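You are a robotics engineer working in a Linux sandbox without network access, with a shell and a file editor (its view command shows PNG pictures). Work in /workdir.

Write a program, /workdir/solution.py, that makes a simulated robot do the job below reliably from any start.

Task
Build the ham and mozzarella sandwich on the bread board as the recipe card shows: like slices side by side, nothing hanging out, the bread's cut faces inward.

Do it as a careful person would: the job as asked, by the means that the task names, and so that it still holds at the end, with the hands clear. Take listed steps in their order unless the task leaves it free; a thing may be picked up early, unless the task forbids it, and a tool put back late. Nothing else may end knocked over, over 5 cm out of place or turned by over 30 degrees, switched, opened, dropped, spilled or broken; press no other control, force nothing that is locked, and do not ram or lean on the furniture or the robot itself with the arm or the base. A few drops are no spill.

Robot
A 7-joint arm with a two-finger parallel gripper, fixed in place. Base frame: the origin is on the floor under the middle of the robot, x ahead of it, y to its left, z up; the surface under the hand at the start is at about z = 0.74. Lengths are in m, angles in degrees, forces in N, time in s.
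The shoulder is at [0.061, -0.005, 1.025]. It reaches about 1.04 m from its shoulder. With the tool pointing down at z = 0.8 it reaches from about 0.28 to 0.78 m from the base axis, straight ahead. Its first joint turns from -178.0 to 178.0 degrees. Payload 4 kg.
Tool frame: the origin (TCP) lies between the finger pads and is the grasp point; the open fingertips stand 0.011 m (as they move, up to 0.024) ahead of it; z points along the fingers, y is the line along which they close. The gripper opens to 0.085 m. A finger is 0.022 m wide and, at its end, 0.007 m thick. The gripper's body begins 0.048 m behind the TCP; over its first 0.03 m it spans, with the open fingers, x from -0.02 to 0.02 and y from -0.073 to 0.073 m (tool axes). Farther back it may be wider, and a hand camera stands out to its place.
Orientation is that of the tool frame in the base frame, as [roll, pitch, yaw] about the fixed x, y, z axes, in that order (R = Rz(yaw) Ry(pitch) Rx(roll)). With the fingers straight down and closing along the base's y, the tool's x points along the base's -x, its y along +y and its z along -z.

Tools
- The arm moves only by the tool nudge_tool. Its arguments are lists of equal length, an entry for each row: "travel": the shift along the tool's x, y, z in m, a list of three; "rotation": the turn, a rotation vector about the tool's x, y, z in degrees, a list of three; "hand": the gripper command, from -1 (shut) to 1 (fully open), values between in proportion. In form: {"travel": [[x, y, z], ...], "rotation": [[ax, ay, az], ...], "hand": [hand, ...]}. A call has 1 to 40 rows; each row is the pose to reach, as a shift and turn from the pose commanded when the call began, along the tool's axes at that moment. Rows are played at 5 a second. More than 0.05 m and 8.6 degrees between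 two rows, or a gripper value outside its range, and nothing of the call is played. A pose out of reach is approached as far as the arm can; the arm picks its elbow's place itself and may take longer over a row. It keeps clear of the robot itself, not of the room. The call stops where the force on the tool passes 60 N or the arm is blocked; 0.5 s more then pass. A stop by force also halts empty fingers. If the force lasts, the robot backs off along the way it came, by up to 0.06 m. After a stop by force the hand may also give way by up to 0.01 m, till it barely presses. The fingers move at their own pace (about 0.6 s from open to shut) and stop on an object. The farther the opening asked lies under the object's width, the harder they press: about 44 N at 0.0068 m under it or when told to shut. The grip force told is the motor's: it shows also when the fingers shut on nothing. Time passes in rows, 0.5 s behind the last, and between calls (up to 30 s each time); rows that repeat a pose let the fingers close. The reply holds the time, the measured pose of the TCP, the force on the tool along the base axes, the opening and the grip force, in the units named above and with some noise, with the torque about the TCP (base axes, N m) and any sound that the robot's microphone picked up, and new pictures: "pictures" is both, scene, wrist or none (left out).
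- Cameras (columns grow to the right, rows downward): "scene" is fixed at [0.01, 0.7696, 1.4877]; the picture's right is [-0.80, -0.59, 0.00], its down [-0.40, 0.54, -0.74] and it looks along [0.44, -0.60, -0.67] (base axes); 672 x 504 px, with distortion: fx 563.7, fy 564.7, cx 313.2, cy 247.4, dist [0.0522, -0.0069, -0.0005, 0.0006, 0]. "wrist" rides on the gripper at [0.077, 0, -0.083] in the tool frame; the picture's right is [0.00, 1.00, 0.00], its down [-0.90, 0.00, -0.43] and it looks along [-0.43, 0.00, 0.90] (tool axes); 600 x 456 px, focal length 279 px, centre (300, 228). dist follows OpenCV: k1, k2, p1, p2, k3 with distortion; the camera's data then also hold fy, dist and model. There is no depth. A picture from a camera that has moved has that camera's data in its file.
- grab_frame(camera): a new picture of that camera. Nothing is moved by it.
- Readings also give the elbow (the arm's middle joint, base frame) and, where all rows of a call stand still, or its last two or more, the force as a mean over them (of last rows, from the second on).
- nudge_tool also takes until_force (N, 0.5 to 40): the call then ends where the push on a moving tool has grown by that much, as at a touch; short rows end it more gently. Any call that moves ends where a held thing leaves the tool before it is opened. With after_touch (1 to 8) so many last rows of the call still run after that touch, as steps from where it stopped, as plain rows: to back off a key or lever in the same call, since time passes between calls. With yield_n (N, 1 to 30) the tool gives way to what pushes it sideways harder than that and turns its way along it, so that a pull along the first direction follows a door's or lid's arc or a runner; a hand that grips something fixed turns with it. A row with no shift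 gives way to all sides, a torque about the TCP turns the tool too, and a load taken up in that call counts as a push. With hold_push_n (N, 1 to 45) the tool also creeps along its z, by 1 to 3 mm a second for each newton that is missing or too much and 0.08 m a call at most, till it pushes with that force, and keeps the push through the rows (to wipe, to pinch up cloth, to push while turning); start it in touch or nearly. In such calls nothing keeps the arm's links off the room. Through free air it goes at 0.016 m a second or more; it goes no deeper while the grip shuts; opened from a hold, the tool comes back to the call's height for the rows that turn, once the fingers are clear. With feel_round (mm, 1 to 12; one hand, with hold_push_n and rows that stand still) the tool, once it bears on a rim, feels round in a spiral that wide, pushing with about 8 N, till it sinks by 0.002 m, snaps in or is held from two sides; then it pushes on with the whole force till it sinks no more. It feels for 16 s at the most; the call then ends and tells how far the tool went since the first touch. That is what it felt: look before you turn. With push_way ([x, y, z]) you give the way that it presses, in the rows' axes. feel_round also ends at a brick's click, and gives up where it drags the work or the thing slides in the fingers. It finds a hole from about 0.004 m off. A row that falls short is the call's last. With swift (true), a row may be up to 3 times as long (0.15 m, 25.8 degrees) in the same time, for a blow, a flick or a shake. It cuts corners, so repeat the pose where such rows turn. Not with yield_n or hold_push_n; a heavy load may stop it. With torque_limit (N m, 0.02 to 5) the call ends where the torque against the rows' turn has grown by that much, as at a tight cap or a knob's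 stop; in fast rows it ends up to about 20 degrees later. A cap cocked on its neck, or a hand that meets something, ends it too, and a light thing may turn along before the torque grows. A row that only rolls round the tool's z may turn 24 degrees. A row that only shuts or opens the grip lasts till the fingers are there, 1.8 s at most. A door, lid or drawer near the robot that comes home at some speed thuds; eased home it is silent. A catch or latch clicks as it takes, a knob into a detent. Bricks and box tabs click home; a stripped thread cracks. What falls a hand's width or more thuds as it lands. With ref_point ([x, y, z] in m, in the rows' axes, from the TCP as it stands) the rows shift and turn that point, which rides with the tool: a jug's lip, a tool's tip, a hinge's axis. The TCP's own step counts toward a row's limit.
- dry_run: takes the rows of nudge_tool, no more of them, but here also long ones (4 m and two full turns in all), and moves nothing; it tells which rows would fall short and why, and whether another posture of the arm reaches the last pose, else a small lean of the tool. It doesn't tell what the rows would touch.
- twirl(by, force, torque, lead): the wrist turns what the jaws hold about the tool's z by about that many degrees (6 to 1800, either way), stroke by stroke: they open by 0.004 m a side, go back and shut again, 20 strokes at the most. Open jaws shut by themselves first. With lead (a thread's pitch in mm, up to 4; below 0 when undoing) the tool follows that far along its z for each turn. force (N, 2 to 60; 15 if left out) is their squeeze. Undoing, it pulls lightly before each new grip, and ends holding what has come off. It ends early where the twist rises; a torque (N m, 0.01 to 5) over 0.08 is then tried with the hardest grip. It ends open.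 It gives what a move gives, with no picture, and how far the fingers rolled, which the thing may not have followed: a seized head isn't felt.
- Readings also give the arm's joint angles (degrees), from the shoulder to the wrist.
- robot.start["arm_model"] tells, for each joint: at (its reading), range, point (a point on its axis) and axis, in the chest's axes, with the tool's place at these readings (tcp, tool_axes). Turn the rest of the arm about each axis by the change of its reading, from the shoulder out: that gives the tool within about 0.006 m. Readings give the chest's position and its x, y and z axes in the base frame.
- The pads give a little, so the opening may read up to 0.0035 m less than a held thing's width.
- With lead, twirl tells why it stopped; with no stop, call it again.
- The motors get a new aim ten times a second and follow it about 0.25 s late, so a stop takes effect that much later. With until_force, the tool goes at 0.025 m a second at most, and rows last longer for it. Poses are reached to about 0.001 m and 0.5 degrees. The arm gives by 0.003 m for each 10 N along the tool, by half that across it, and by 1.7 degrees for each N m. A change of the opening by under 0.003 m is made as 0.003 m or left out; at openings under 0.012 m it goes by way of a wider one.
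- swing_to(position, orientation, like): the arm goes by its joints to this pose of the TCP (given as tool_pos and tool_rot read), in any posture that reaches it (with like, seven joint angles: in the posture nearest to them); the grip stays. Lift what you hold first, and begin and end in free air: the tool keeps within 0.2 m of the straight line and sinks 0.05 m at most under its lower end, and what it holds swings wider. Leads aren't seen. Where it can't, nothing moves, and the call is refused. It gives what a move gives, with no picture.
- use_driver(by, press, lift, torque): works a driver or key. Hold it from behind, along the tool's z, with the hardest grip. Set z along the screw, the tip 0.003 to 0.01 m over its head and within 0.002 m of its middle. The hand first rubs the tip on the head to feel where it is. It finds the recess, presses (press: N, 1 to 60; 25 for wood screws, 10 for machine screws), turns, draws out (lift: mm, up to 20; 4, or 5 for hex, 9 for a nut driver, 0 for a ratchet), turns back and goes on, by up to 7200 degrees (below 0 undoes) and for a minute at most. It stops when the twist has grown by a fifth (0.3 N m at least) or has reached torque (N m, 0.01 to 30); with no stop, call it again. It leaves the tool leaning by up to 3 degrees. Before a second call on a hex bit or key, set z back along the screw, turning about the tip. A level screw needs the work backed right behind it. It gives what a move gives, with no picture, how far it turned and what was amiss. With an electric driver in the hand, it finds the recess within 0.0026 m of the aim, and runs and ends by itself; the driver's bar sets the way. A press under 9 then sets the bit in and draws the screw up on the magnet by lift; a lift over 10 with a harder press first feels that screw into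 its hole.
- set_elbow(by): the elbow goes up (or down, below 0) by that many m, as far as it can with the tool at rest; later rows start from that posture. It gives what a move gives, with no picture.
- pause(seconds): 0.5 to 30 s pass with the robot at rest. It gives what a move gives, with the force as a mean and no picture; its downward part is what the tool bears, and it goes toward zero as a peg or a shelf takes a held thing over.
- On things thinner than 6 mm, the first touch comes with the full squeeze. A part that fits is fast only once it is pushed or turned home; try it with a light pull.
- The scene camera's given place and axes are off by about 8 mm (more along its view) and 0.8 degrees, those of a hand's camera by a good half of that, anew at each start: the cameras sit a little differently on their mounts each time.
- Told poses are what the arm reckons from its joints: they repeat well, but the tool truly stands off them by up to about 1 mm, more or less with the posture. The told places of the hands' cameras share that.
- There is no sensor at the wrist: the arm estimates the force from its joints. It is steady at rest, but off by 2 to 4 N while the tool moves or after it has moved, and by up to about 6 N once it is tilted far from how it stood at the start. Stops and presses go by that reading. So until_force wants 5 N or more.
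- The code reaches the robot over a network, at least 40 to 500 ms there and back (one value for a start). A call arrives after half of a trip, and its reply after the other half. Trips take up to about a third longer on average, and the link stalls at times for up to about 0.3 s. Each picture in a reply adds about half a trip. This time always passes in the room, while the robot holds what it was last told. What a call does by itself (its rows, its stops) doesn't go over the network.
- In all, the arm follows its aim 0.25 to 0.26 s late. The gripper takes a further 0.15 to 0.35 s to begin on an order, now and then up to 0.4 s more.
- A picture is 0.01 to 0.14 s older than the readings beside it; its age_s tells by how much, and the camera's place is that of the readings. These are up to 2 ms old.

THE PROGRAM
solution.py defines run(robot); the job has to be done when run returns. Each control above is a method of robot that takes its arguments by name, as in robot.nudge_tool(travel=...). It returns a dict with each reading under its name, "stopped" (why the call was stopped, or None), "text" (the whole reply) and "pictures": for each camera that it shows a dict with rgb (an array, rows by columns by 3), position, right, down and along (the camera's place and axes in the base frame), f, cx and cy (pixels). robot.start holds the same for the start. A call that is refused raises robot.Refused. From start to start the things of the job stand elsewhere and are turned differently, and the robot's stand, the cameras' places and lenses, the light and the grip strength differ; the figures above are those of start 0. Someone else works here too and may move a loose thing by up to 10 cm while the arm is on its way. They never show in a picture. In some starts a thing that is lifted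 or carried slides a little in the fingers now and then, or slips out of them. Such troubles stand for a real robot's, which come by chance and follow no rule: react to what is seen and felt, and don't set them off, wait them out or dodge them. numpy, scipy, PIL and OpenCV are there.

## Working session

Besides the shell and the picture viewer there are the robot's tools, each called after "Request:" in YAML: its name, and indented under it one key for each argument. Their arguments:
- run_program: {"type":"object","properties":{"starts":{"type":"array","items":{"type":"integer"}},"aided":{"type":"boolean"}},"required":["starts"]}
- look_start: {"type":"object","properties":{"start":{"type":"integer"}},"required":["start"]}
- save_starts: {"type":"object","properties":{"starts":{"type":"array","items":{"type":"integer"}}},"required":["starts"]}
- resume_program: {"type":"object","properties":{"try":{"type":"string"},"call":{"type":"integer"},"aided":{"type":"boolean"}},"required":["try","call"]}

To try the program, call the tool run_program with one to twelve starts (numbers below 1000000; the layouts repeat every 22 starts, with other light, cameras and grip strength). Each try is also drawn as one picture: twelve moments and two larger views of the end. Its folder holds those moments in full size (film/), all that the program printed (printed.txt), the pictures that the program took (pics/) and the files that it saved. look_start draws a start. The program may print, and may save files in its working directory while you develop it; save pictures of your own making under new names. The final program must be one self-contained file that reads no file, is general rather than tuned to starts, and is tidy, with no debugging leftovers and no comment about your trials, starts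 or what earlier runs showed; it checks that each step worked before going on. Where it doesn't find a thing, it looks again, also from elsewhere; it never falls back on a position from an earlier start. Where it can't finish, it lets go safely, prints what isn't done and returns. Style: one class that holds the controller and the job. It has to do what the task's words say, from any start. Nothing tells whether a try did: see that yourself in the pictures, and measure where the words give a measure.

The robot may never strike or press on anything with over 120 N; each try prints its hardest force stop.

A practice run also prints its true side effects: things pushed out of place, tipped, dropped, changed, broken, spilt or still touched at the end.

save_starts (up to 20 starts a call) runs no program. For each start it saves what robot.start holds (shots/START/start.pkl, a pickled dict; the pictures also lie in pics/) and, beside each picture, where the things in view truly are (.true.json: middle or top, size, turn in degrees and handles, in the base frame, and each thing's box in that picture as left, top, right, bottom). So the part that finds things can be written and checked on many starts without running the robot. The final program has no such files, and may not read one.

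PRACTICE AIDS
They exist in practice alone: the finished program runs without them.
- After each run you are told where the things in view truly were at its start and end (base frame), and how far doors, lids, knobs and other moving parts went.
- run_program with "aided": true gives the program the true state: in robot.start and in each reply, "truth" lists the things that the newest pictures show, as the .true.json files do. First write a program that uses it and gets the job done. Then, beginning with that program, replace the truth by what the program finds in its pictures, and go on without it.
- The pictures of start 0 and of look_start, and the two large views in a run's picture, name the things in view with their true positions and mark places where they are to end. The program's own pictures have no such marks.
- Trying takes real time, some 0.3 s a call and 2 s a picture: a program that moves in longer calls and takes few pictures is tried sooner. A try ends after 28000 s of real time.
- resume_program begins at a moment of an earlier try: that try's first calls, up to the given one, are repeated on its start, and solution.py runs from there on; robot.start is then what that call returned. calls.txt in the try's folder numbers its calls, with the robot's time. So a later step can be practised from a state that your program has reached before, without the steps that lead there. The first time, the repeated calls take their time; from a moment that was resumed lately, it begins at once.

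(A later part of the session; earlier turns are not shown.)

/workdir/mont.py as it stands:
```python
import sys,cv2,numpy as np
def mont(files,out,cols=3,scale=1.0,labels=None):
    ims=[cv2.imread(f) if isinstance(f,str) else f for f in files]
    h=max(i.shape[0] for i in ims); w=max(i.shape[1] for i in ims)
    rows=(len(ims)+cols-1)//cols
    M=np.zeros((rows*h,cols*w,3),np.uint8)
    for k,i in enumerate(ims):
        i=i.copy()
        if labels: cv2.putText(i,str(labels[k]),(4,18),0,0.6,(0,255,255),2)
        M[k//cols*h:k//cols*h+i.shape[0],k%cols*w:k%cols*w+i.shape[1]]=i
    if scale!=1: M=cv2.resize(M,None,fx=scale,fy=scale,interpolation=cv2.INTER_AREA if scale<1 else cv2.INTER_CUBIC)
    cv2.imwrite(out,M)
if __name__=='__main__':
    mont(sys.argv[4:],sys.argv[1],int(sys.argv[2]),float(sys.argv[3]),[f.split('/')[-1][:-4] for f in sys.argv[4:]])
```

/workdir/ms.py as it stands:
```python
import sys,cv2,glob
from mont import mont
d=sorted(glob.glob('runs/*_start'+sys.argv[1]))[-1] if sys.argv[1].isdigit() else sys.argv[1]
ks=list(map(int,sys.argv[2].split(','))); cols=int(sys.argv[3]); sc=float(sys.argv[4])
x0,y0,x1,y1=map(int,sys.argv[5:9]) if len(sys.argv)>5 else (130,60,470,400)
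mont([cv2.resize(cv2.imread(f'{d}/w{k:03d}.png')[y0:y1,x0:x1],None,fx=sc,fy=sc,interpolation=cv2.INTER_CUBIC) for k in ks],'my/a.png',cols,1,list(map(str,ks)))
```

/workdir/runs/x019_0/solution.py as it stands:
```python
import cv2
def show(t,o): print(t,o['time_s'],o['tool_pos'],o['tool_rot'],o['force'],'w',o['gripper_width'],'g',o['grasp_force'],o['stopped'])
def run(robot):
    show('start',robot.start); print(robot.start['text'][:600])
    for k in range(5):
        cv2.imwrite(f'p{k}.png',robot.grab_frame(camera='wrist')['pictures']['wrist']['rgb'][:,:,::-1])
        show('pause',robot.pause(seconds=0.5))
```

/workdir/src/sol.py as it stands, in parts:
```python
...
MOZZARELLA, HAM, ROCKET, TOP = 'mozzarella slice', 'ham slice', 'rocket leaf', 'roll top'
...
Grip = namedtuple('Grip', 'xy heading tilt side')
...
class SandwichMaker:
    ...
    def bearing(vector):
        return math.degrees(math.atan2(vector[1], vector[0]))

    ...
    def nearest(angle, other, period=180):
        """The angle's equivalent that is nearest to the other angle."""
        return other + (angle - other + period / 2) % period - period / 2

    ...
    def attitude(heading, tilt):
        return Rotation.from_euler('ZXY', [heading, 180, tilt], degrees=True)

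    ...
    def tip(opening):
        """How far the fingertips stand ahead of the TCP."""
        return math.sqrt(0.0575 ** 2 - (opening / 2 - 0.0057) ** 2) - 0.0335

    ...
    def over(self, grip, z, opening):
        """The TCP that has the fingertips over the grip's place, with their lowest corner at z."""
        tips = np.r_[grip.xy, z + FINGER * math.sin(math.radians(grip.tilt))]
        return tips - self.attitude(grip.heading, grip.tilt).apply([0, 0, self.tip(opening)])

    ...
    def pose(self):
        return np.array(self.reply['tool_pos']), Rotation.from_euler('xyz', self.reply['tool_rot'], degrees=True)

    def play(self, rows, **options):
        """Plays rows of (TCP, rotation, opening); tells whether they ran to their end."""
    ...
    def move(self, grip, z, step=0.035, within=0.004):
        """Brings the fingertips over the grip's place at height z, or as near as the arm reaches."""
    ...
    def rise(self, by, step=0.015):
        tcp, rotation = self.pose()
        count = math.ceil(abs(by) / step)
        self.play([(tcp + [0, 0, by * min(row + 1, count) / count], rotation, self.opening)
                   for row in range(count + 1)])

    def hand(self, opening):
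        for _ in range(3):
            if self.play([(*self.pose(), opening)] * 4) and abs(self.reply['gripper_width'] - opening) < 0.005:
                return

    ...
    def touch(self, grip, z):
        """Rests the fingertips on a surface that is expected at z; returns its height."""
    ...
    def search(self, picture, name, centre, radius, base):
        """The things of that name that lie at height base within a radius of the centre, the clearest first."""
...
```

View /workdir/my/a.png

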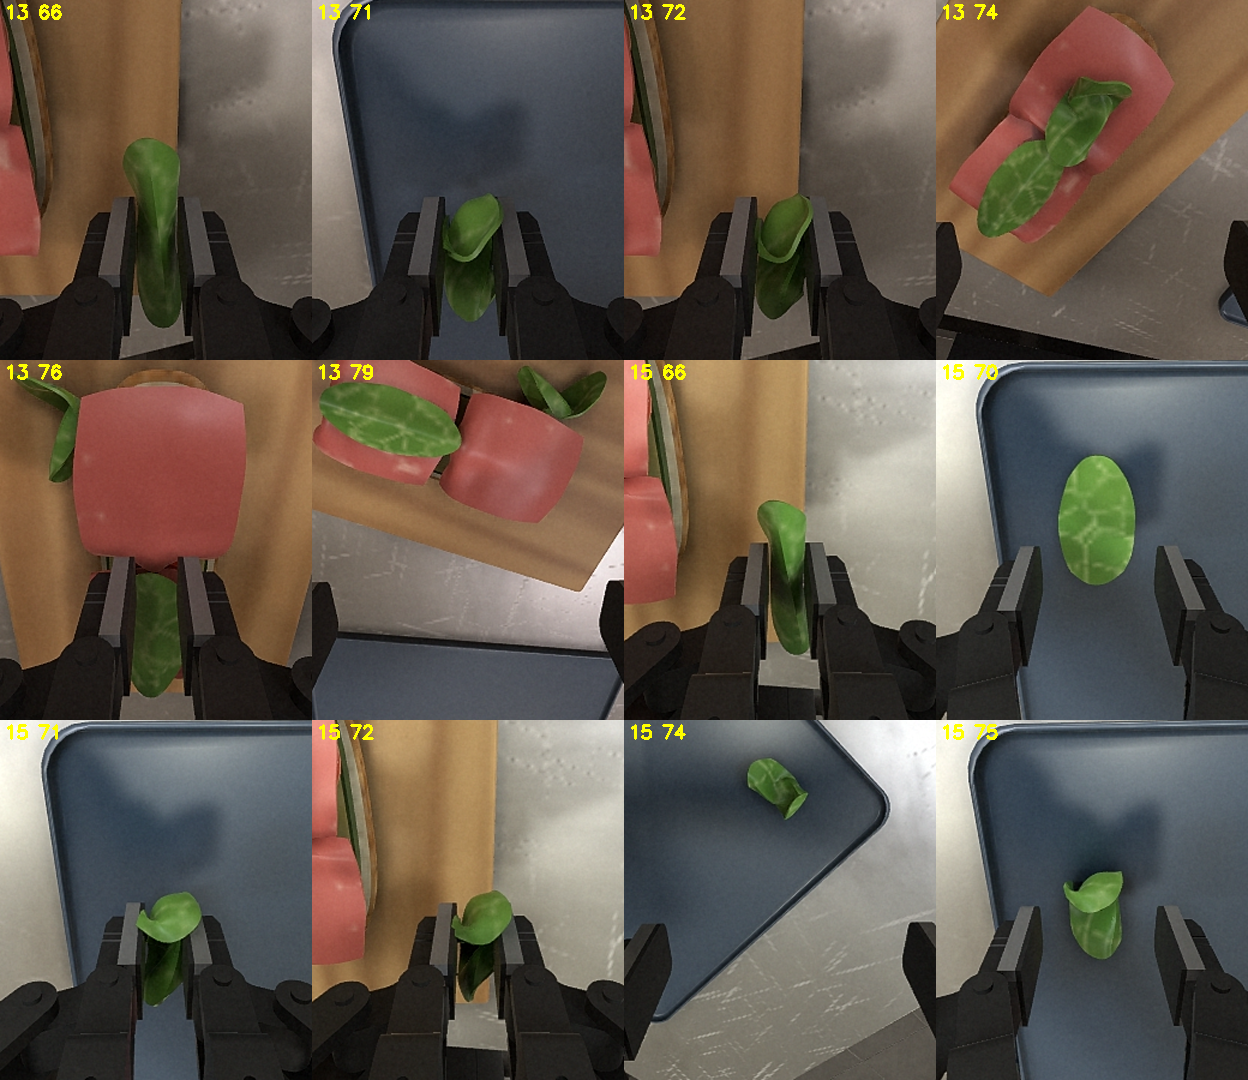

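```bash
cd /workdir && for d in runs/030_start* runs/031_start*; do python3 - $d <<'E'
import sys,re
L=open(sys.argv[1]+'/dev.txt').read().split('\n'); g=[re.search(r'g ([\d.]+) F',l).group(1) for l in L if 'close_on True w 0.00' in l][:1]
name=None
for i,l in enumerate(L):
    if ' locate (<' in l: name=l
    if 'close_on<advance<run 7' in l:
        t0=[x for x in L[:i] if 'lower_around (' in x][-1]; ih=[x for x in L[i:] if 'in_hand' in x and '>' not in x[:12]][0]
        print(sys.argv[1][5:],g,'dur %.1f'%(float(l.split()[0])-float(t0.split()[0])),re.search(r'h -?\d+',t0).group(0),'F0',t0.split()[-1],l[l.index('miss'):],ih[ih.index('true'):].replace('lies_open','op'))
E
done; cat exp/r1.py
```

```text
030_start1 ['24.5'] dur 8.0 h 78 F0 -0.6 miss [0.6 0.  0.3] F -1.7 cmd 16.0 w 15.6 g 0.1 true-[0.2 0.2] yaw -0 z 0.787 op 0.74
030_start1 ['24.5'] dur 8.1 h 258 F0 0.3 miss [1.  0.4 0.5] F 3.9 cmd 16.0 w 13.6 g 0.7 true-[-1.5 -0.3] yaw 2 z 0.785 op 0.72
030_start11 ['38.2'] dur 12.4 h 67 F0 1.6 miss [-0.1  0.7  0.7] F 1.0 cmd 16.0 w 14.4 g 0.0 true-[-0.3  0. ] yaw 2 z 0.785 op 0.72
030_start11 ['38.2'] dur 8.5 h 66 F0 -0.5 miss [0.5 0.4 0.2] F -0.5 cmd 16.0 w 13.4 g 0.5 true-[-0.9  0.2] yaw 0 z 0.787 op 0.7
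030_start14 ['28.6'] dur 12.8 h 262 F0 0.1 miss [-0.2 -1.2  0.5] F 2.8 cmd 16.0 w 15.7 g 0.2 true-[-1.2 -1.2] yaw 1 z 0.785 op 0.74
030_start14 ['28.6'] dur 16.7 h 82 F0 1.9 miss [ 0.4 -0.9  0.3] F -0.1 cmd 16.0 w 14.9 g 0.1 true-[-0.7 -0. ] yaw -1 z 0.787 op 0.7
030_start16 ['20.9'] dur 12.4 h 272 F0 2.0 miss [-0.3 -0.4  0.2] F -0.1 cmd 16.0 w 16.0 g 0.0 true-[-1. -1.] yaw 3 z 0.786 op 0.81
030_start16 ['20.9'] dur 16.8 h 271 F0 2.4 miss [-0.1  0.2  0.6] F 0.3 cmd 16.0 w 14.4 g 0.0 true-[0.2 0.3] yaw 0 z 0.787 op 0.72
030_start5 ['25.4'] dur 12.0 h 276 F0 0.2 miss [0.1 0.6 0.2] F 0.0 cmd 16.0 w 15.6 g 0.1 true-[-0.1 -0.8] yaw -0 z 0.786 op 0.7
030_start5 ['25.4'] dur 8.3 h 276 F0 0.5 miss [-1.1 -0.3  0.4] F 3.2 cmd 16.0 w 16.1 g 0.1 true-[1.8 0.4] yaw -2 z 0.786 op 0.77
030_start7 ['27.6'] dur 13.2 h 280 F0 3.4 miss [-0.1  0.4  0.6] F 3.9 cmd 16.0 w 13.5 g 0.4 true-[-1.2 -1.3] yaw 3 z 0.785 op 0.72
030_start7 ['27.6'] dur 12.3 h 280 F0 1.1 miss [-0.4 -0.1  0.4] F 1.3 cmd 16.0 w 14.0 g 0.0 true-[-0.5 -0.8] yaw -0 z 0.787 op 0.7
031_start10 ['21.8'] dur 7.4 h 266 F0 1.0 miss [-0.4 -0.3  0.3] F 1.1 cmd 16.0 w 13.2 g 0.5 true-[-1.5 -0.6] yaw 3 z 0.786 op 0.76
031_start10 ['21.8'] dur 7.5 h 266 F0 2.3 miss [-0.4 -0.   0.6] F 2.8 cmd 16.0 w 14.1 g 0.8 true-[-0.4 -0.3] yaw -1 z 0.786 op 0.72
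031_start12 ['25.8'] dur 3.1 h 273 F0 -0.2 miss [ 0.  -0.2  0.6] F 3.7 cmd 16.0 w 15.5 g 0.6 true-[ 1.1 -0. ] yaw -0 z 0.786 op 0.77
031_start12 ['25.8'] dur 2.9 h 273 F0 0.5 miss [0.3 0.2 0.5] F 3.1 cmd 16.0 w 15.5 g 0.3 true-[-0.7 -1.4] yaw 1 z 0.784 op 0.79
031_start13 ['37.0'] dur 16.9 h 264 F0 -0.3 miss [0.5 0.4 0.2] F 0.3 cmd 16.0 w 14.8 g 0.4 true-[2.  0.2] yaw 0 z 0.787 op 0.72
031_start13 ['37.0'] dur 12.5 h 264 F0 0.9 miss [-0.6 -0.3  0.6] F 0.3 cmd 16.0 w 16.0 g 0.3 true-[-2.1 -0. ] yaw -1 z 0.788 op 0.44
031_start13 ['37.0'] dur 7.7 h 341 F0 -0.2 miss [ 0.  -0.5  0.4] F 0.8 cmd 16.0 w 14.8 g 0.1 true-[-39.7   1.7] yaw 0 z 0.805 op 1.0
031_start15 ['36.6'] dur 16.9 h 275 F0 1.2 miss [0.1 0.6 0.4] F -1.3 cmd 16.0 w 14.0 g 0.2 true-[0.2 0.4] yaw 0 z 0.787 op 0.72
031_start15 ['36.6'] dur 12.3 h 274 F0 -0.3 miss [ 0.1 -0.7  0.4] F -0.9 cmd 16.0 w 13.6 g 1.0 true-[ 2.  -0.1] yaw -12 z 0.790 op 0.35
031_start3 ['38.3'] dur 12.6 h 266 F0 -1.0 miss [ 0.3 -0.2  0.5] F 0.0 cmd 16.0 w 16.1 g 0.0 true-[0.3 0. ] yaw -0 z 0.786 op 0.74
031_start3 ['38.3'] dur 14.0 h 87 F0 0.6 miss [-0.3  0.1  0.3] F -0.7 cmd 16.0 w 15.1 g 0.0 true-[-1.7  0.2] yaw -0 z 0.787 op 0.74
031_start6 ['38.6'] dur 12.0 h 275 F0 2.3 miss [0.1 0.1 0.6] F 4.2 cmd 16.0 w 13.9 g 0.1 true-[-0.6 -0.6] yaw 2 z 0.785 op 0.68
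031_start6 ['38.6'] dur 12.2 h 275 F0 0.8 miss [0.3 0.1 0.4] F 1.8 cmd 16.0 w 15.6 g 0.0 true-[1.7 0.9] yaw -0 z 0.786 op 0.72
031_start6 ['38.6'] dur 2.6 h 340 F0 0.8 miss [ 0.   0.2 -0.4] F 1.4 cmd 16.0 w 16.0 g 0.0 true-[-7.1  7. ] yaw 2 z 0.776 op 0.91
031_start8 ['43.9'] dur 7.9 h 272 F0 -0.1 miss [-0.4 -0.1  0.3] F -0.1 cmd 16.0 w 15.1 g 0.1 true-[ 1.2 -0.6] yaw 0 z 0.786 op 0.76
031_start8 ['43.9'] dur 16.9 h 272 F0 -1.7 miss [0.4 0.1 0.2] F -0.6 cmd 16.0 w 14.8 g 0.1 true-[1.7 1. ] yaw 1 z 0.787 op 0.74
031_start9 ['34.5'] dur 12.3 h 84 F0 -0.1 miss [ 0.2 -0.1  0.4] F -0.7 cmd 16.0 w 12.7 g 0.2 true-[0.2 0.1] yaw -0 z 0.787 op 0.72
031_start9 ['34.5'] dur 12.2 h 264 F0 0.3 miss [ 0.4 -0.4  0.3] F -1.6 cmd 16.0 w 12.4 g 0.1 true-[ 0.4 -1.2] yaw 2 z 0.786 op 0.7


CASES=[((.686,-.039),.014),((.704,-.145),.009)]
def run(robot):
    s=SandwichMaker(robot); s.opening=0.062; k=[0]
    def truth(xy,tag,z=0):
        o=robot.grab_frame(camera='wrist'); cv2.imwrite('r%02d.png'%k[0],o['pictures']['wrist']['rgb'][:,:,::-1]); k[0]+=1
        t=min((t for t in o['truth'] if t['name']==ROCKET),key=lambda t:np.hypot(*(t['centre'][:2]-xy)))
        q=np.array(t['own_corners'])
        print(' ',tag,np.round((t['centre']-np.r_[xy,z])*1000),'corners z',np.round((q[:,2]-z)*1000),'sides',np.round(np.linalg.norm(q-np.roll(q,1,0),axis=1)*1000),t.get('lies_open'),'w',s.reply['gripper_width'],s.reply['grasp_force'])
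        return t
    s.rise(.1)
    for i,(xy,narrow) in enumerate(CASES):
        g=Grip(np.array(xy),100,0,0)
        for rep in range(2):
            print('CASE',narrow,rep)
            s.opening=.046; s.move(g,.82); base=.756 if rep else .7441; s.move(g,base+.025,within=.001)
            floor=s.touch(g,base); R=s.attitude(g.heading,0)
            ws=np.repeat(np.linspace(.046,narrow,6),[1,1,1,1,1,3])
            s.play([(s.over(g,floor-.0003,w),R,w) for w in ws])
            s.move(g,floor+.035,step=.015); truth(g.xy,'lifted',floor+.035)
            g2=Grip(np.array([.53+.11*i,.21+.05*rep]),85,0,0)
            s.move(g2._replace(xy=np.array([.6,.1]),heading=20),.81,step=.045); s.move(g2,.81,step=.045,within=.001); truth(g2.xy,'carried',.81)
            s.move(g2,.758,step=.01); s.hand(.046); s.rise(.04); t=truth(g2.xy,'laid',.756)
            s.reply=robot.pause(seconds=5); t=truth(g2.xy,'later',.756)
            q=np.array(t['own_corners']); e=max([q[1]-q[0],q[2]-q[1]],key=np.linalg.norm)
            g=Grip(np.array(t['centre'][:2]),s.nearest(s.bearing(e),85),0,0)
    s.rise(.05)
```

```bash
cd /workdir
cat > exp/r2.py <<'E'


CASES=[(.0004,.017,5),(.0009,.017,5),(.0004,.017,2),(-.0003,.017,2)]
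def run(robot):
    s=SandwichMaker(robot); k=[0]
    leaves=[t for t in robot.start['truth'] if t['name']==ROCKET]
    seed=int(leaves[0]['centre'][0]*1000)
    def truth(xy):
        o=robot.grab_frame(camera='wrist'); cv2.imwrite('w%03d.png'%k[0],o['pictures']['wrist']['rgb'][:,:,::-1]); k[0]+=1
        return min((t for t in o['truth'] if t['name']==ROCKET),key=lambda t:np.hypot(*(t['centre'][:2]-xy)))
    def grip(t):
        q=np.array(t['own_corners']); e=max([q[1]-q[0],q[2]-q[1]],key=np.linalg.norm)
        return Grip(np.array(t['centre'][:2]),s.nearest(s.bearing(e),60),0,0)
    home = s.attitude(90, 0).as_euler('xyz', degrees=True).tolist()
    s.reply = robot.swing_to(position=[0.52, 0, 1.04], orientation=home, like=[0, 25, 0, 85, 0, 70, 90])
    for i,t in enumerate(leaves):
        for rep in range(2):
            clear,narrow,n=CASES[(seed+i*2+rep)%len(CASES)]
            g=grip(t); s.opening=.044; s.move(g,.775,step=.045,within=.001)
            floor=s.touch(g,.744); R=s.attitude(g.heading,0); o=[]
            s.move(g,floor+clear,within=.0007)
            for w in np.linspace(.044,narrow,n)[1:]:
                t0=s.reply['time_s']; s.play([(s.over(g,floor+clear,w),R,w)]*2)
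                o.append('%.1fs w%.1f z%.1f'%(s.reply['time_s']-t0,s.reply['gripper_width']*1000,(s.pose()[0][2]-s.tip(s.reply['gripper_width'])-.744)*1000))
            s.move(g,floor+.035,step=.015); a=truth(g.xy)
            s.move(g._replace(xy=g.xy+[-.15,.05],heading=g.heading-50),floor+.035,step=.03); s.move(g,floor+.035,step=.03); b=truth(g.xy)
            s.move(g,floor+.002,step=.005); s.hand(.044); s.rise(.04); t=truth(g.xy)
            print(rep,'c%.1f n%d fl%.1f'%(clear*1000,n,(floor-.744)*1000),'|'.join(o),'z%.0f op%.2f z%.0f op%.2f laid z%.0f op%.2f'%tuple(v for x in(a,b,t) for v in((x['centre'][2]-.744)*1000,x['lies_open'])),file=open('o.txt','a'))
            if t['lies_open']<.9: break
    s.rise(.05)
E
cat src/sol.py exp/r2.py > solution.py
```

```text
(no output)
```

Request:
run_program:
  starts: [13,15,3,9,12,1]
  aided: true

```text
start 13: the program ran to its end; ended at 103 s after 74 calls; force stops 0; side effects: none; picture: runs/032_start13/film.png
truly, at the start (base frame, m): roll bottom middle [0.409, 0.464, 0.753], turned -92.0 degrees; courgette slice middle [0.579, 0.457, 0.747], turned -92.0 degrees; tomato slice middle [0.398, -0.086, 0.748], turned -47.0 degrees; tomato slice middle [0.386, -0.193, 0.748], turned 3.0 degrees; mozzarella slice middle [0.47, -0.094, 0.749]; mozzarella slice middle [0.458, -0.201, 0.749]; ham slice middle [0.547, -0.103, 0.745], its own corners [[0.523, -0.068, 0.745], [0.516, -0.131, 0.745], [0.571, -0.138, 0.745], [0.579, -0.074, 0.745]], 100% lying open; ham slice middle [0.535, -0.21, 0.745], its own corners [[0.51, -0.175, 0.745], [0.504, -0.239, 0.745], [0.558, -0.245, 0.745], [0.566, -0.181, 0.745]], 100% lying open; rocket leaf middle [0.616, -0.111, 0.745], its own corners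 [[0.606, -0.085, 0.745], [0.601, -0.134, 0.745], [0.627, -0.137, 0.745], [0.632, -0.088, 0.745]], 100% lying open; rocket leaf middle [0.604, -0.218, 0.745], its own corners [[0.594, -0.192, 0.746], [0.589, -0.241, 0.746], [0.614, -0.244, 0.746], [0.62, -0.195, 0.746]], 100% lying open; roll top middle [0.494, 0.46, 0.756], turned -92.0 degrees; bread board middle [0.509, 0.17, 0.748], turned 159.0 degrees; blue platter middle [0.504, -0.152, 0.745], turned -97.0 degrees; recipe card middle [0.818, 0.142, 0.873], turned -97.0 degrees
truly, at the end (base frame, m): courgette slice middle [0.579, 0.457, 0.747], turned -92.0 degrees; tomato slice middle [0.398, -0.086, 0.748], turned -47.0 degrees; tomato slice middle [0.386, -0.193, 0.748], turned 3.0 degrees; mozzarella slice middle [0.47, -0.094, 0.749]; mozzarella slice middle [0.458, -0.202, 0.749]; ham slice middle [0.547, -0.103, 0.745], its own corners [[0.523, -0.068, 0.745], [0.516, -0.131, 0.745], [0.571, -0.138, 0.745], [0.579, -0.074, 0.745]], 100% lying open; ham slice middle [0.535, -0.21, 0.745], its own corners [[0.51, -0.175, 0.745], [0.504, -0.239, 0.745], [0.558, -0.245, 0.745], [0.566, -0.181, 0.745]], 100% lying open; rocket leaf middle [0.614, -0.11, 0.748], its own corners [[0.607, -0.084, 0.748], [0.598, -0.132, 0.746], [0.622, -0.136, 0.745], [0.628, -0.087, 0.749]], 100% lying open; rocket leaf middle [0.606, -0.219, 0.748], its own corners [[0.596, -0.193, 0.748], [0.591, -0.241, 0.748], [0.615, -0.244, 0.747], [0.621, -0.195, 0.748]], 100% lying open; roll top middle [0.494, 0.46, 0.756], turned -92.0 degrees; bread board middle [0.509, 0.17, 0.748], turned 159.0 degrees; blue platter middle [0.504, -0.152, 0.745], turned -97.0 degrees; recipe card middle [0.818, 0.142, 0.873], turned -97.0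 degrees

start 15: the program ran to its end; ended at 125 s after 75 calls; force stops 0; side effects: none; picture: runs/032_start15/film.png
truly, at the start (base frame, m): roll bottom middle [0.474, 0.444, 0.753], turned -86.0 degrees; courgette slice middle [0.644, 0.455, 0.747], turned -86.0 degrees; tomato slice middle [0.452, -0.162, 0.748], turned -36.0 degrees; tomato slice middle [0.46, -0.27, 0.748], turned 14.0 degrees; mozzarella slice middle [0.524, -0.156, 0.749]; mozzarella slice middle [0.533, -0.264, 0.749]; ham slice middle [0.602, -0.151, 0.745], its own corners [[0.572, -0.121, 0.745], [0.577, -0.185, 0.745], [0.632, -0.181, 0.745], [0.627, -0.116, 0.745]], 100% lying open; ham slice middle [0.61, -0.258, 0.745], its own corners [[0.579, -0.228, 0.745], [0.585, -0.292, 0.745], [0.64, -0.288, 0.745], [0.635, -0.224, 0.745]], 100% lying open; rocket leaf middle [0.671, -0.145, 0.745], its own corners [[0.657, -0.122, 0.745], [0.661, -0.171, 0.745], [0.686, -0.169, 0.745], [0.683, -0.12, 0.745]], 100% lying open; rocket leaf middle [0.68, -0.253, 0.745], its own corners [[0.665, -0.229, 0.746], [0.669, -0.278, 0.746], [0.694, -0.276, 0.746], [0.691, -0.227, 0.746]], 100% lying open; roll top middle [0.559, 0.45, 0.756], turned -86.0 degrees; bread board middle [0.523, 0.117, 0.748], turned -173.0 degrees; blue platter middle [0.569, -0.207, 0.745], turned -86.0 degrees
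truly, at the end (base frame, m): roll bottom middle [0.474, 0.444, 0.753], turned -86.0 degrees; courgette slice middle [0.644, 0.455, 0.747], turned -86.0 degrees; tomato slice middle [0.452, -0.162, 0.748], turned -36.0 degrees; tomato slice middle [0.46, -0.27, 0.748], turned 14.0 degrees; mozzarella slice middle [0.524, -0.156, 0.749]; mozzarella slice middle [0.533, -0.264, 0.749]; ham slice middle [0.602, -0.151, 0.745], its own corners [[0.572, -0.121, 0.745], [0.577, -0.185, 0.745], [0.632, -0.181, 0.745], [0.627, -0.116, 0.745]], 100% lying open; ham slice middle [0.61, -0.258, 0.745], its own corners [[0.579, -0.228, 0.745], [0.585, -0.292, 0.745], [0.64, -0.288, 0.745], [0.635, -0.224, 0.745]], 100% lying open; rocket leaf middle [0.67, -0.147, 0.748], its own corners [[0.657, -0.123, 0.748], [0.659, -0.172, 0.747], [0.684, -0.171, 0.746], [0.68, -0.121, 0.748]], 100% lying open; rocket leaf middle [0.68, -0.253, 0.749], its own corners [[0.666, -0.229, 0.748], [0.67, -0.278, 0.748], [0.693, -0.277, 0.749], [0.69, -0.228, 0.748]], 100% lying open; roll top middle [0.559, 0.45, 0.756], turned -86.0 degrees; bread board middle [0.523, 0.117, 0.748], turned -173.0 degrees; blue platter middle [0.569, -0.207, 0.745], turned -86.0 degrees

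start 3: the program ran to its end; ended at 119 s after 74 calls; force stops 0; side effects: none; picture: runs/032_start3/film.png
truly, at the start (base frame, m): roll bottom middle [0.374, 0.597, 0.753], turned -77.0 degrees; courgette slice middle [0.539, 0.636, 0.747], turned -77.0 degrees; tomato slice middle [0.425, 0.019, 0.748], turned -43.0 degrees; tomato slice middle [0.419, -0.088, 0.748], turned 7.0 degrees; mozzarella slice middle [0.497, 0.015, 0.749]; mozzarella slice middle [0.492, -0.093, 0.749]; ham slice middle [0.575, 0.01, 0.745], its own corners [[0.549, 0.044, 0.745], [0.546, -0.02, 0.745], [0.601, -0.024, 0.745], [0.605, 0.041, 0.745]], 100% lying open; ham slice middle [0.569, -0.097, 0.745], its own corners [[0.542, -0.063, 0.745], [0.539, -0.127, 0.745], [0.594, -0.131, 0.745], [0.599, -0.067, 0.745]], 100% lying open; rocket leaf middle [0.645, 0.006, 0.745], its own corners [[0.634, 0.031, 0.745], [0.631, -0.017, 0.745], [0.657, -0.019, 0.745], [0.66, 0.03, 0.745]], 100% lying open; rocket leaf middle [0.639, -0.102, 0.745], its own corners [[0.627, -0.076, 0.746], [0.624, -0.125, 0.746], [0.65, -0.127, 0.746], [0.653, -0.078, 0.746]], 100% lying open; roll top middle [0.457, 0.616, 0.756], turned -77.0 degrees; bread board middle [0.51, 0.222, 0.748], turned -172.0 degrees; blue platter middle [0.535, -0.041, 0.745], turned -93.0 degrees
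truly, at the end (base frame, m): roll bottom middle [0.374, 0.597, 0.753], turned -77.0 degrees; courgette slice middle [0.539, 0.636, 0.747], turned -77.0 degrees; tomato slice middle [0.425, 0.019, 0.748], turned -43.0 degrees; tomato slice middle [0.419, -0.088, 0.748], turned 7.0 degrees; mozzarella slice middle [0.497, 0.015, 0.749]; mozzarella slice middle [0.492, -0.093, 0.749]; ham slice middle [0.575, 0.01, 0.745], its own corners [[0.549, 0.044, 0.745], [0.546, -0.02, 0.745], [0.601, -0.024, 0.745], [0.605, 0.041, 0.745]], 100% lying open; ham slice middle [0.569, -0.097, 0.745], its own corners [[0.542, -0.063, 0.745], [0.539, -0.127, 0.745], [0.594, -0.131, 0.745], [0.599, -0.067, 0.745]], 100% lying open; rocket leaf middle [0.645, 0.007, 0.748], its own corners [[0.634, 0.031, 0.748], [0.632, -0.017, 0.746], [0.656, -0.018, 0.745], [0.657, 0.031, 0.748]], 100% lying open; rocket leaf middle [0.637, -0.102, 0.748], its own corners [[0.625, -0.077, 0.747], [0.624, -0.126, 0.747], [0.648, -0.127, 0.748], [0.65, -0.078, 0.747]], 100% lying open; roll top middle [0.457, 0.616, 0.756], turned -77.0 degrees; bread board middle [0.51, 0.222, 0.748], turned -172.0 degrees; blue platter middle [0.535, -0.041, 0.745], turned -93.0 degrees

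start 9: the program ran to its end; ended at 113 s after 74 calls; force stops 0; side effects: none; picture: runs/032_start9/film.png
truly, at the start (base frame, m): roll bottom middle [0.447, 0.534, 0.753], turned -81.0 degrees; courgette slice middle [0.614, 0.561, 0.747], turned -81.0 degrees; tomato slice middle [0.406, 0.008, 0.748], turned -46.0 degrees; tomato slice middle [0.395, -0.1, 0.748], turned 4.0 degrees; mozzarella slice middle [0.478, 0.001, 0.749]; mozzarella slice middle [0.468, -0.107, 0.749]; ham slice middle [0.555, -0.007, 0.745], its own corners [[0.531, 0.027, 0.745], [0.525, -0.036, 0.745], [0.58, -0.042, 0.745], [0.586, 0.022, 0.745]], 100% lying open; ham slice middle [0.544, -0.115, 0.745], its own corners [[0.52, -0.079, 0.745], [0.514, -0.144, 0.745], [0.568, -0.149, 0.745], [0.576, -0.085, 0.745]], 100% lying open; rocket leaf middle [0.625, -0.014, 0.745], its own corners [[0.614, 0.011, 0.745], [0.61, -0.037, 0.745], [0.635, -0.04, 0.745], [0.64, 0.009, 0.745]], 100% lying open; rocket leaf middle [0.614, -0.122, 0.745], its own corners [[0.603, -0.096, 0.746], [0.599, -0.145, 0.746], [0.624, -0.147, 0.746], [0.63, -0.098, 0.746]], 100% lying open; roll top middle [0.531, 0.548, 0.756], turned -81.0 degrees; bread board middle [0.541, 0.249, 0.748], turned 164.0 degrees
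truly, at the end (base frame, m): roll bottom middle [0.447, 0.534, 0.753], turned -81.0 degrees; courgette slice middle [0.614, 0.561, 0.747], turned -81.0 degrees; tomato slice middle [0.406, 0.008, 0.748], turned -46.0 degrees; tomato slice middle [0.395, -0.1, 0.748], turned 4.0 degrees; mozzarella slice middle [0.478, 0.001, 0.749]; mozzarella slice middle [0.468, -0.107, 0.749]; ham slice middle [0.555, -0.007, 0.745], its own corners [[0.531, 0.027, 0.745], [0.525, -0.036, 0.745], [0.58, -0.042, 0.745], [0.586, 0.022, 0.745]], 100% lying open; ham slice middle [0.544, -0.115, 0.745], its own corners [[0.52, -0.079, 0.745], [0.514, -0.144, 0.745], [0.568, -0.149, 0.745], [0.576, -0.085, 0.745]], 100% lying open; rocket leaf middle [0.546, -0.004, 0.751], its own corners [[0.542, 0.022, 0.75], [0.529, -0.025, 0.749], [0.551, -0.031, 0.749], [0.564, 0.017, 0.75]], 100% lying open; rocket leaf middle [0.614, -0.121, 0.749], its own corners [[0.604, -0.095, 0.748], [0.601, -0.144, 0.748], [0.624, -0.146, 0.748], [0.628, -0.097, 0.748]], 100% lying open; roll top middle [0.531, 0.548, 0.756], turned -81.0 degrees; bread board middle [0.541, 0.249, 0.748], turned 164.0 degrees; blue platter middle [0.513, -0.057, 0.745], turned -96.0 degrees

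start 12: the program ran to its end; ended at 119 s after 78 calls; force stops 0; side effects: none; picture: runs/032_start12/film.png
truly, at the start (base frame, m): roll bottom middle [0.369, 0.488, 0.753], turned -90.0 degrees; courgette slice middle [0.539, 0.488, 0.747], turned -90.0 degrees; tomato slice middle [0.426, -0.1, 0.748], turned -37.0 degrees; tomato slice middle [0.431, -0.208, 0.748], turned 13.0 degrees; mozzarella slice middle [0.498, -0.096, 0.749]; mozzarella slice middle [0.503, -0.205, 0.749]; ham slice middle [0.576, -0.093, 0.745], its own corners [[0.547, -0.062, 0.745], [0.55, -0.126, 0.745], [0.605, -0.124, 0.745], [0.602, -0.059, 0.745]], 100% lying open; ham slice middle [0.58, -0.201, 0.745], its own corners [[0.551, -0.17, 0.745], [0.554, -0.234, 0.745], [0.609, -0.232, 0.745], [0.607, -0.167, 0.745]], 100% lying open; rocket leaf middle [0.646, -0.09, 0.745], its own corners [[0.632, -0.066, 0.745], [0.634, -0.115, 0.745], [0.66, -0.114, 0.745], [0.658, -0.065, 0.745]], 100% lying open; rocket leaf middle [0.65, -0.198, 0.745], its own corners [[0.636, -0.174, 0.746], [0.639, -0.223, 0.746], [0.664, -0.222, 0.746], [0.662, -0.173, 0.746]], 100% lying open; roll top middle [0.454, 0.488, 0.756], turned -90.0 degrees; bread board middle [0.505, 0.148, 0.748], turned 172.0 degrees; blue platter middle [0.541, -0.149, 0.745], turned -87.0 degrees
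truly, at the end (base frame, m): roll bottom middle [0.369, 0.488, 0.753], turned -90.0 degrees; courgette slice middle [0.539, 0.488, 0.747], turned -90.0 degrees; tomato slice middle [0.426, -0.1, 0.748], turned -37.0 degrees; tomato slice middle [0.431, -0.208, 0.748], turned 13.0 degrees; mozzarella slice middle [0.498, -0.096, 0.749]; mozzarella slice middle [0.503, -0.205, 0.749]; ham slice middle [0.576, -0.093, 0.745], its own corners [[0.547, -0.062, 0.745], [0.55, -0.126, 0.745], [0.605, -0.124, 0.745], [0.602, -0.059, 0.745]], 100% lying open; ham slice middle [0.58, -0.201, 0.745], its own corners [[0.551, -0.17, 0.745], [0.554, -0.234, 0.745], [0.609, -0.232, 0.745], [0.607, -0.167, 0.745]], 100% lying open; rocket leaf middle [0.65, -0.09, 0.747], its own corners [[0.637, -0.066, 0.746], [0.639, -0.115, 0.746], [0.663, -0.114, 0.745], [0.661, -0.065, 0.747]], 100% lying open; rocket leaf middle [0.649, -0.196, 0.748], its own corners [[0.634, -0.173, 0.746], [0.641, -0.221, 0.75], [0.66, -0.219, 0.746], [0.659, -0.17, 0.747]], 100% lying open; roll top middle [0.454, 0.488, 0.756], turned -90.0 degrees; bread board middle [0.505, 0.148, 0.748], turned 172.0 degrees; blue platter middle [0.541, -0.149, 0.745], turned -87.0 degrees

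start 1: the program ran to its end; ended at 121 s after 76 calls; force stops 0; side effects: none; picture: runs/032_start1/film.png
truly, at the start (base frame, m): roll bottom middle [0.453, 0.498, 0.753], turned -69.0 degrees; courgette slice middle [0.611, 0.558, 0.747], turned -69.0 degrees; tomato slice middle [0.449, -0.052, 0.748], turned -52.0 degrees; tomato slice middle [0.426, -0.158, 0.748], turned -2.0 degrees; mozzarella slice middle [0.519, -0.067, 0.749]; mozzarella slice middle [0.497, -0.173, 0.749]; ham slice middle [0.595, -0.083, 0.745], its own corners [[0.575, -0.046, 0.745], [0.562, -0.109, 0.745], [0.616, -0.12, 0.745], [0.63, -0.057, 0.745]], 100% lying open; ham slice middle [0.573, -0.189, 0.745], its own corners [[0.552, -0.151, 0.745], [0.54, -0.214, 0.745], [0.593, -0.225, 0.745], [0.607, -0.163, 0.745]], 100% lying open; rocket leaf middle [0.664, -0.098, 0.745], its own corners [[0.656, -0.071, 0.745], [0.646, -0.119, 0.745], [0.672, -0.124, 0.745], [0.682, -0.076, 0.745]], 100% lying open; rocket leaf middle [0.642, -0.203, 0.745], its own corners [[0.634, -0.176, 0.746], [0.624, -0.224, 0.746], [0.649, -0.229, 0.746], [0.66, -0.182, 0.746]], 100% lying open; roll top middle [0.532, 0.528, 0.756], turned -69.0 degrees; bread board middle [0.575, 0.195, 0.748], turned -95.0 degrees
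truly, at the end (base frame, m): courgette slice middle [0.611, 0.558, 0.747], turned -69.0 degrees; tomato slice middle [0.449, -0.052, 0.748], turned -52.0 degrees; tomato slice middle [0.426, -0.158, 0.748], turned -2.0 degrees; mozzarella slice middle [0.519, -0.067, 0.749]; mozzarella slice middle [0.497, -0.173, 0.749]; ham slice middle [0.595, -0.083, 0.745], its own corners [[0.575, -0.046, 0.745], [0.562, -0.109, 0.745], [0.616, -0.12, 0.745], [0.63, -0.057, 0.745]], 100% lying open; ham slice middle [0.573, -0.189, 0.745], its own corners [[0.552, -0.151, 0.745], [0.54, -0.214, 0.745], [0.593, -0.225, 0.745], [0.607, -0.163, 0.745]], 100% lying open; rocket leaf middle [0.662, -0.097, 0.748], its own corners [[0.656, -0.07, 0.748], [0.644, -0.118, 0.746], [0.668, -0.124, 0.745], [0.679, -0.075, 0.748]], 100% lying open; rocket leaf middle [0.64, -0.204, 0.748], its own corners [[0.632, -0.177, 0.747], [0.624, -0.225, 0.747], [0.648, -0.23, 0.748], [0.657, -0.182, 0.747]], 100% lying open; bread board middle [0.575, 0.195, 0.748], turned -95.0 degrees; blue platter middle [0.548, -0.128, 0.745], turned -102.0 degrees
```

```bash
cd /workdir && cat runs/032_*/o.txt | sort -k2,3 -k1,1
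```

```text
0 c-0.3 n2 fl0.1 1.2s w16.7 z0.4 z43 op0.81 z42 op0.85 laid z4 op1.00
0 c-0.3 n2 fl0.2 1.7s w17.1 z0.1 z45 op0.81 z45 op0.81 laid z4 op1.00
0 c-0.3 n2 fl0.2 1.7s w17.3 z0.5 z43 op0.76 z42 op0.76 laid z4 op1.00
1 c-0.3 n2 fl-0.0 1.5s w16.8 z-0.1 z42 op0.81 z42 op0.79 laid z4 op1.00
1 c-0.3 n2 fl-0.7 1.8s w17.2 z-0.8 z42 op0.85 z43 op0.83 laid z4 op1.00
1 c-0.3 n2 fl0.5 1.7s w17.2 z0.6 z43 op0.77 z42 op0.72 laid z3 op1.00
0 c0.4 n2 fl-0.2 1.6s w16.3 z0.1 z43 op0.79 z42 op0.81 laid z4 op1.00
0 c0.4 n2 fl-0.5 1.3s w17.2 z-0.6 z43 op0.83 z42 op0.83 laid z4 op1.00
0 c0.4 n2 fl0.4 1.7s w17.2 z0.8 z43 op0.72 z41 op0.79 laid z3 op1.00
1 c0.4 n2 fl0.1 1.1s w16.8 z1.3 z42 op0.83 z29 op0.46 laid z5 op1.00
1 c0.4 n2 fl0.2 1.2s w17.3 z0.3 z43 op0.74 z29 op0.53 laid z4 op1.00
1 c0.4 n2 fl0.2 1.8s w16.7 z1.3 z41 op0.89 z7 op1.00 laid z7 op1.00
0 c0.4 n5 fl-0.0 1.1s w37.2 z0.3|1.0s w29.2 z0.5|1.6s w23.6 z0.1|1.1s w15.1 z0.1 z45 op0.70 z45 op0.74 laid z4 op1.00
0 c0.4 n5 fl-0.6 1.7s w37.2 z-0.4|1.9s w30.0 z-0.6|1.3s w22.8 z-0.1|1.7s w17.2 z-0.2 z45 op0.77 z46 op0.81 laid z4 op1.00
0 c0.4 n5 fl0.4 1.3s w37.3 z0.5|1.7s w29.7 z1.0|1.2s w22.4 z0.4|1.7s w16.5 z0.7 z43 op0.76 z41 op0.81 laid z4 op1.00
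1 c0.4 n5 fl-0.0 1.1s w37.2 z0.7|1.2s w30.5 z0.3|1.2s w23.3 z0.3|1.7s w17.3 z0.4 z43 op0.83 z42 op0.76 laid z4 op1.00
1 c0.4 n5 fl0.1 1.0s w37.1 z0.2|1.7s w31.1 z0.5|5.9s w19.6 z0.1|5.9s w15.7 z0.1 z44 op0.74 z42 op0.74 laid z4 op1.00
1 c0.4 n5 fl0.2 1.7s w37.5 z1.7|1.2s w30.7 z0.4|1.8s w20.5 z0.3|1.7s w14.3 z0.1 z44 op0.72 z43 op0.72 laid z5 op1.00
0 c0.9 n5 fl0.1 1.2s w37.2 z0.8|1.2s w30.0 z1.0|1.6s w24.0 z1.0|1.7s w16.1 z0.8 z45 op0.74 z45 op0.77 laid z4 op1.00
0 c0.9 n5 fl0.3 1.1s w37.4 z1.1|1.1s w30.8 z1.5|1.6s w20.6 z1.2|1.5s w14.7 z1.0 z42 op0.79 z41 op0.79 laid z5 op1.00
0 c0.9 n5 fl0.3 1.2s w37.2 z0.3|1.8s w27.3 z1.8|1.7s w21.1 z1.4|1.2s w13.9 z0.1 z45 op0.72 z44 op0.74 laid z5 op1.00
1 c0.9 n5 fl-0.6 1.7s w37.2 z-0.1|1.7s w31.2 z0.5|1.9s w21.6 z-0.1|1.8s w17.2 z0.6 z42 op0.81 z29 op0.47 laid z4 op1.00
1 c0.9 n5 fl0.1 1.1s w37.6 z1.0|1.1s w30.4 z1.4|1.1s w22.4 z1.1|1.5s w16.3 z0.7 z43 op0.81 z29 op0.53 laid z4 op1.00
1 c0.9 n5 fl0.4 1.2s w37.6 z1.3|1.7s w30.4 z1.7|1.2s w22.8 z1.3|1.7s w16.8 z1.2 z42 op0.79 z28 op0.48 laid z4 op1.00
```

```bash
cd /workdir && sed -i 's/^CASES=.*/CASES=[(-.0003,.014,2),(-.0003,.0115,2),(-.0006,.014,2)]/; s/(seed+i\*2+rep)%len/(seed+i)%len/; s/for rep in range(2)/for rep in range(3)/; s/print(rep,.c%.1f n%d fl%.1f.%(clear\*1000,n,/print(rep,"c%.1f n%.1f fl%.1f"%(clear*1000,narrow*1000,/' exp/r2.py && cat src/sol.py exp/r2.py > solution.py && grep -n "CASES\|print" exp/r2.py | cut -c1-120
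```

```text
3:CASES=[(-.0003,.014,2),(-.0003,.0115,2),(-.0006,.014,2)]
18:            clear,narrow,n=CASES[(seed+i)%len(CASES)]
28:            print(rep,"c%.1f n%.1f fl%.1f"%(clear*1000,narrow*1000,(floor-.744)*1000),'|'.join(o),'z%.0f op%.2f z%.0f
```

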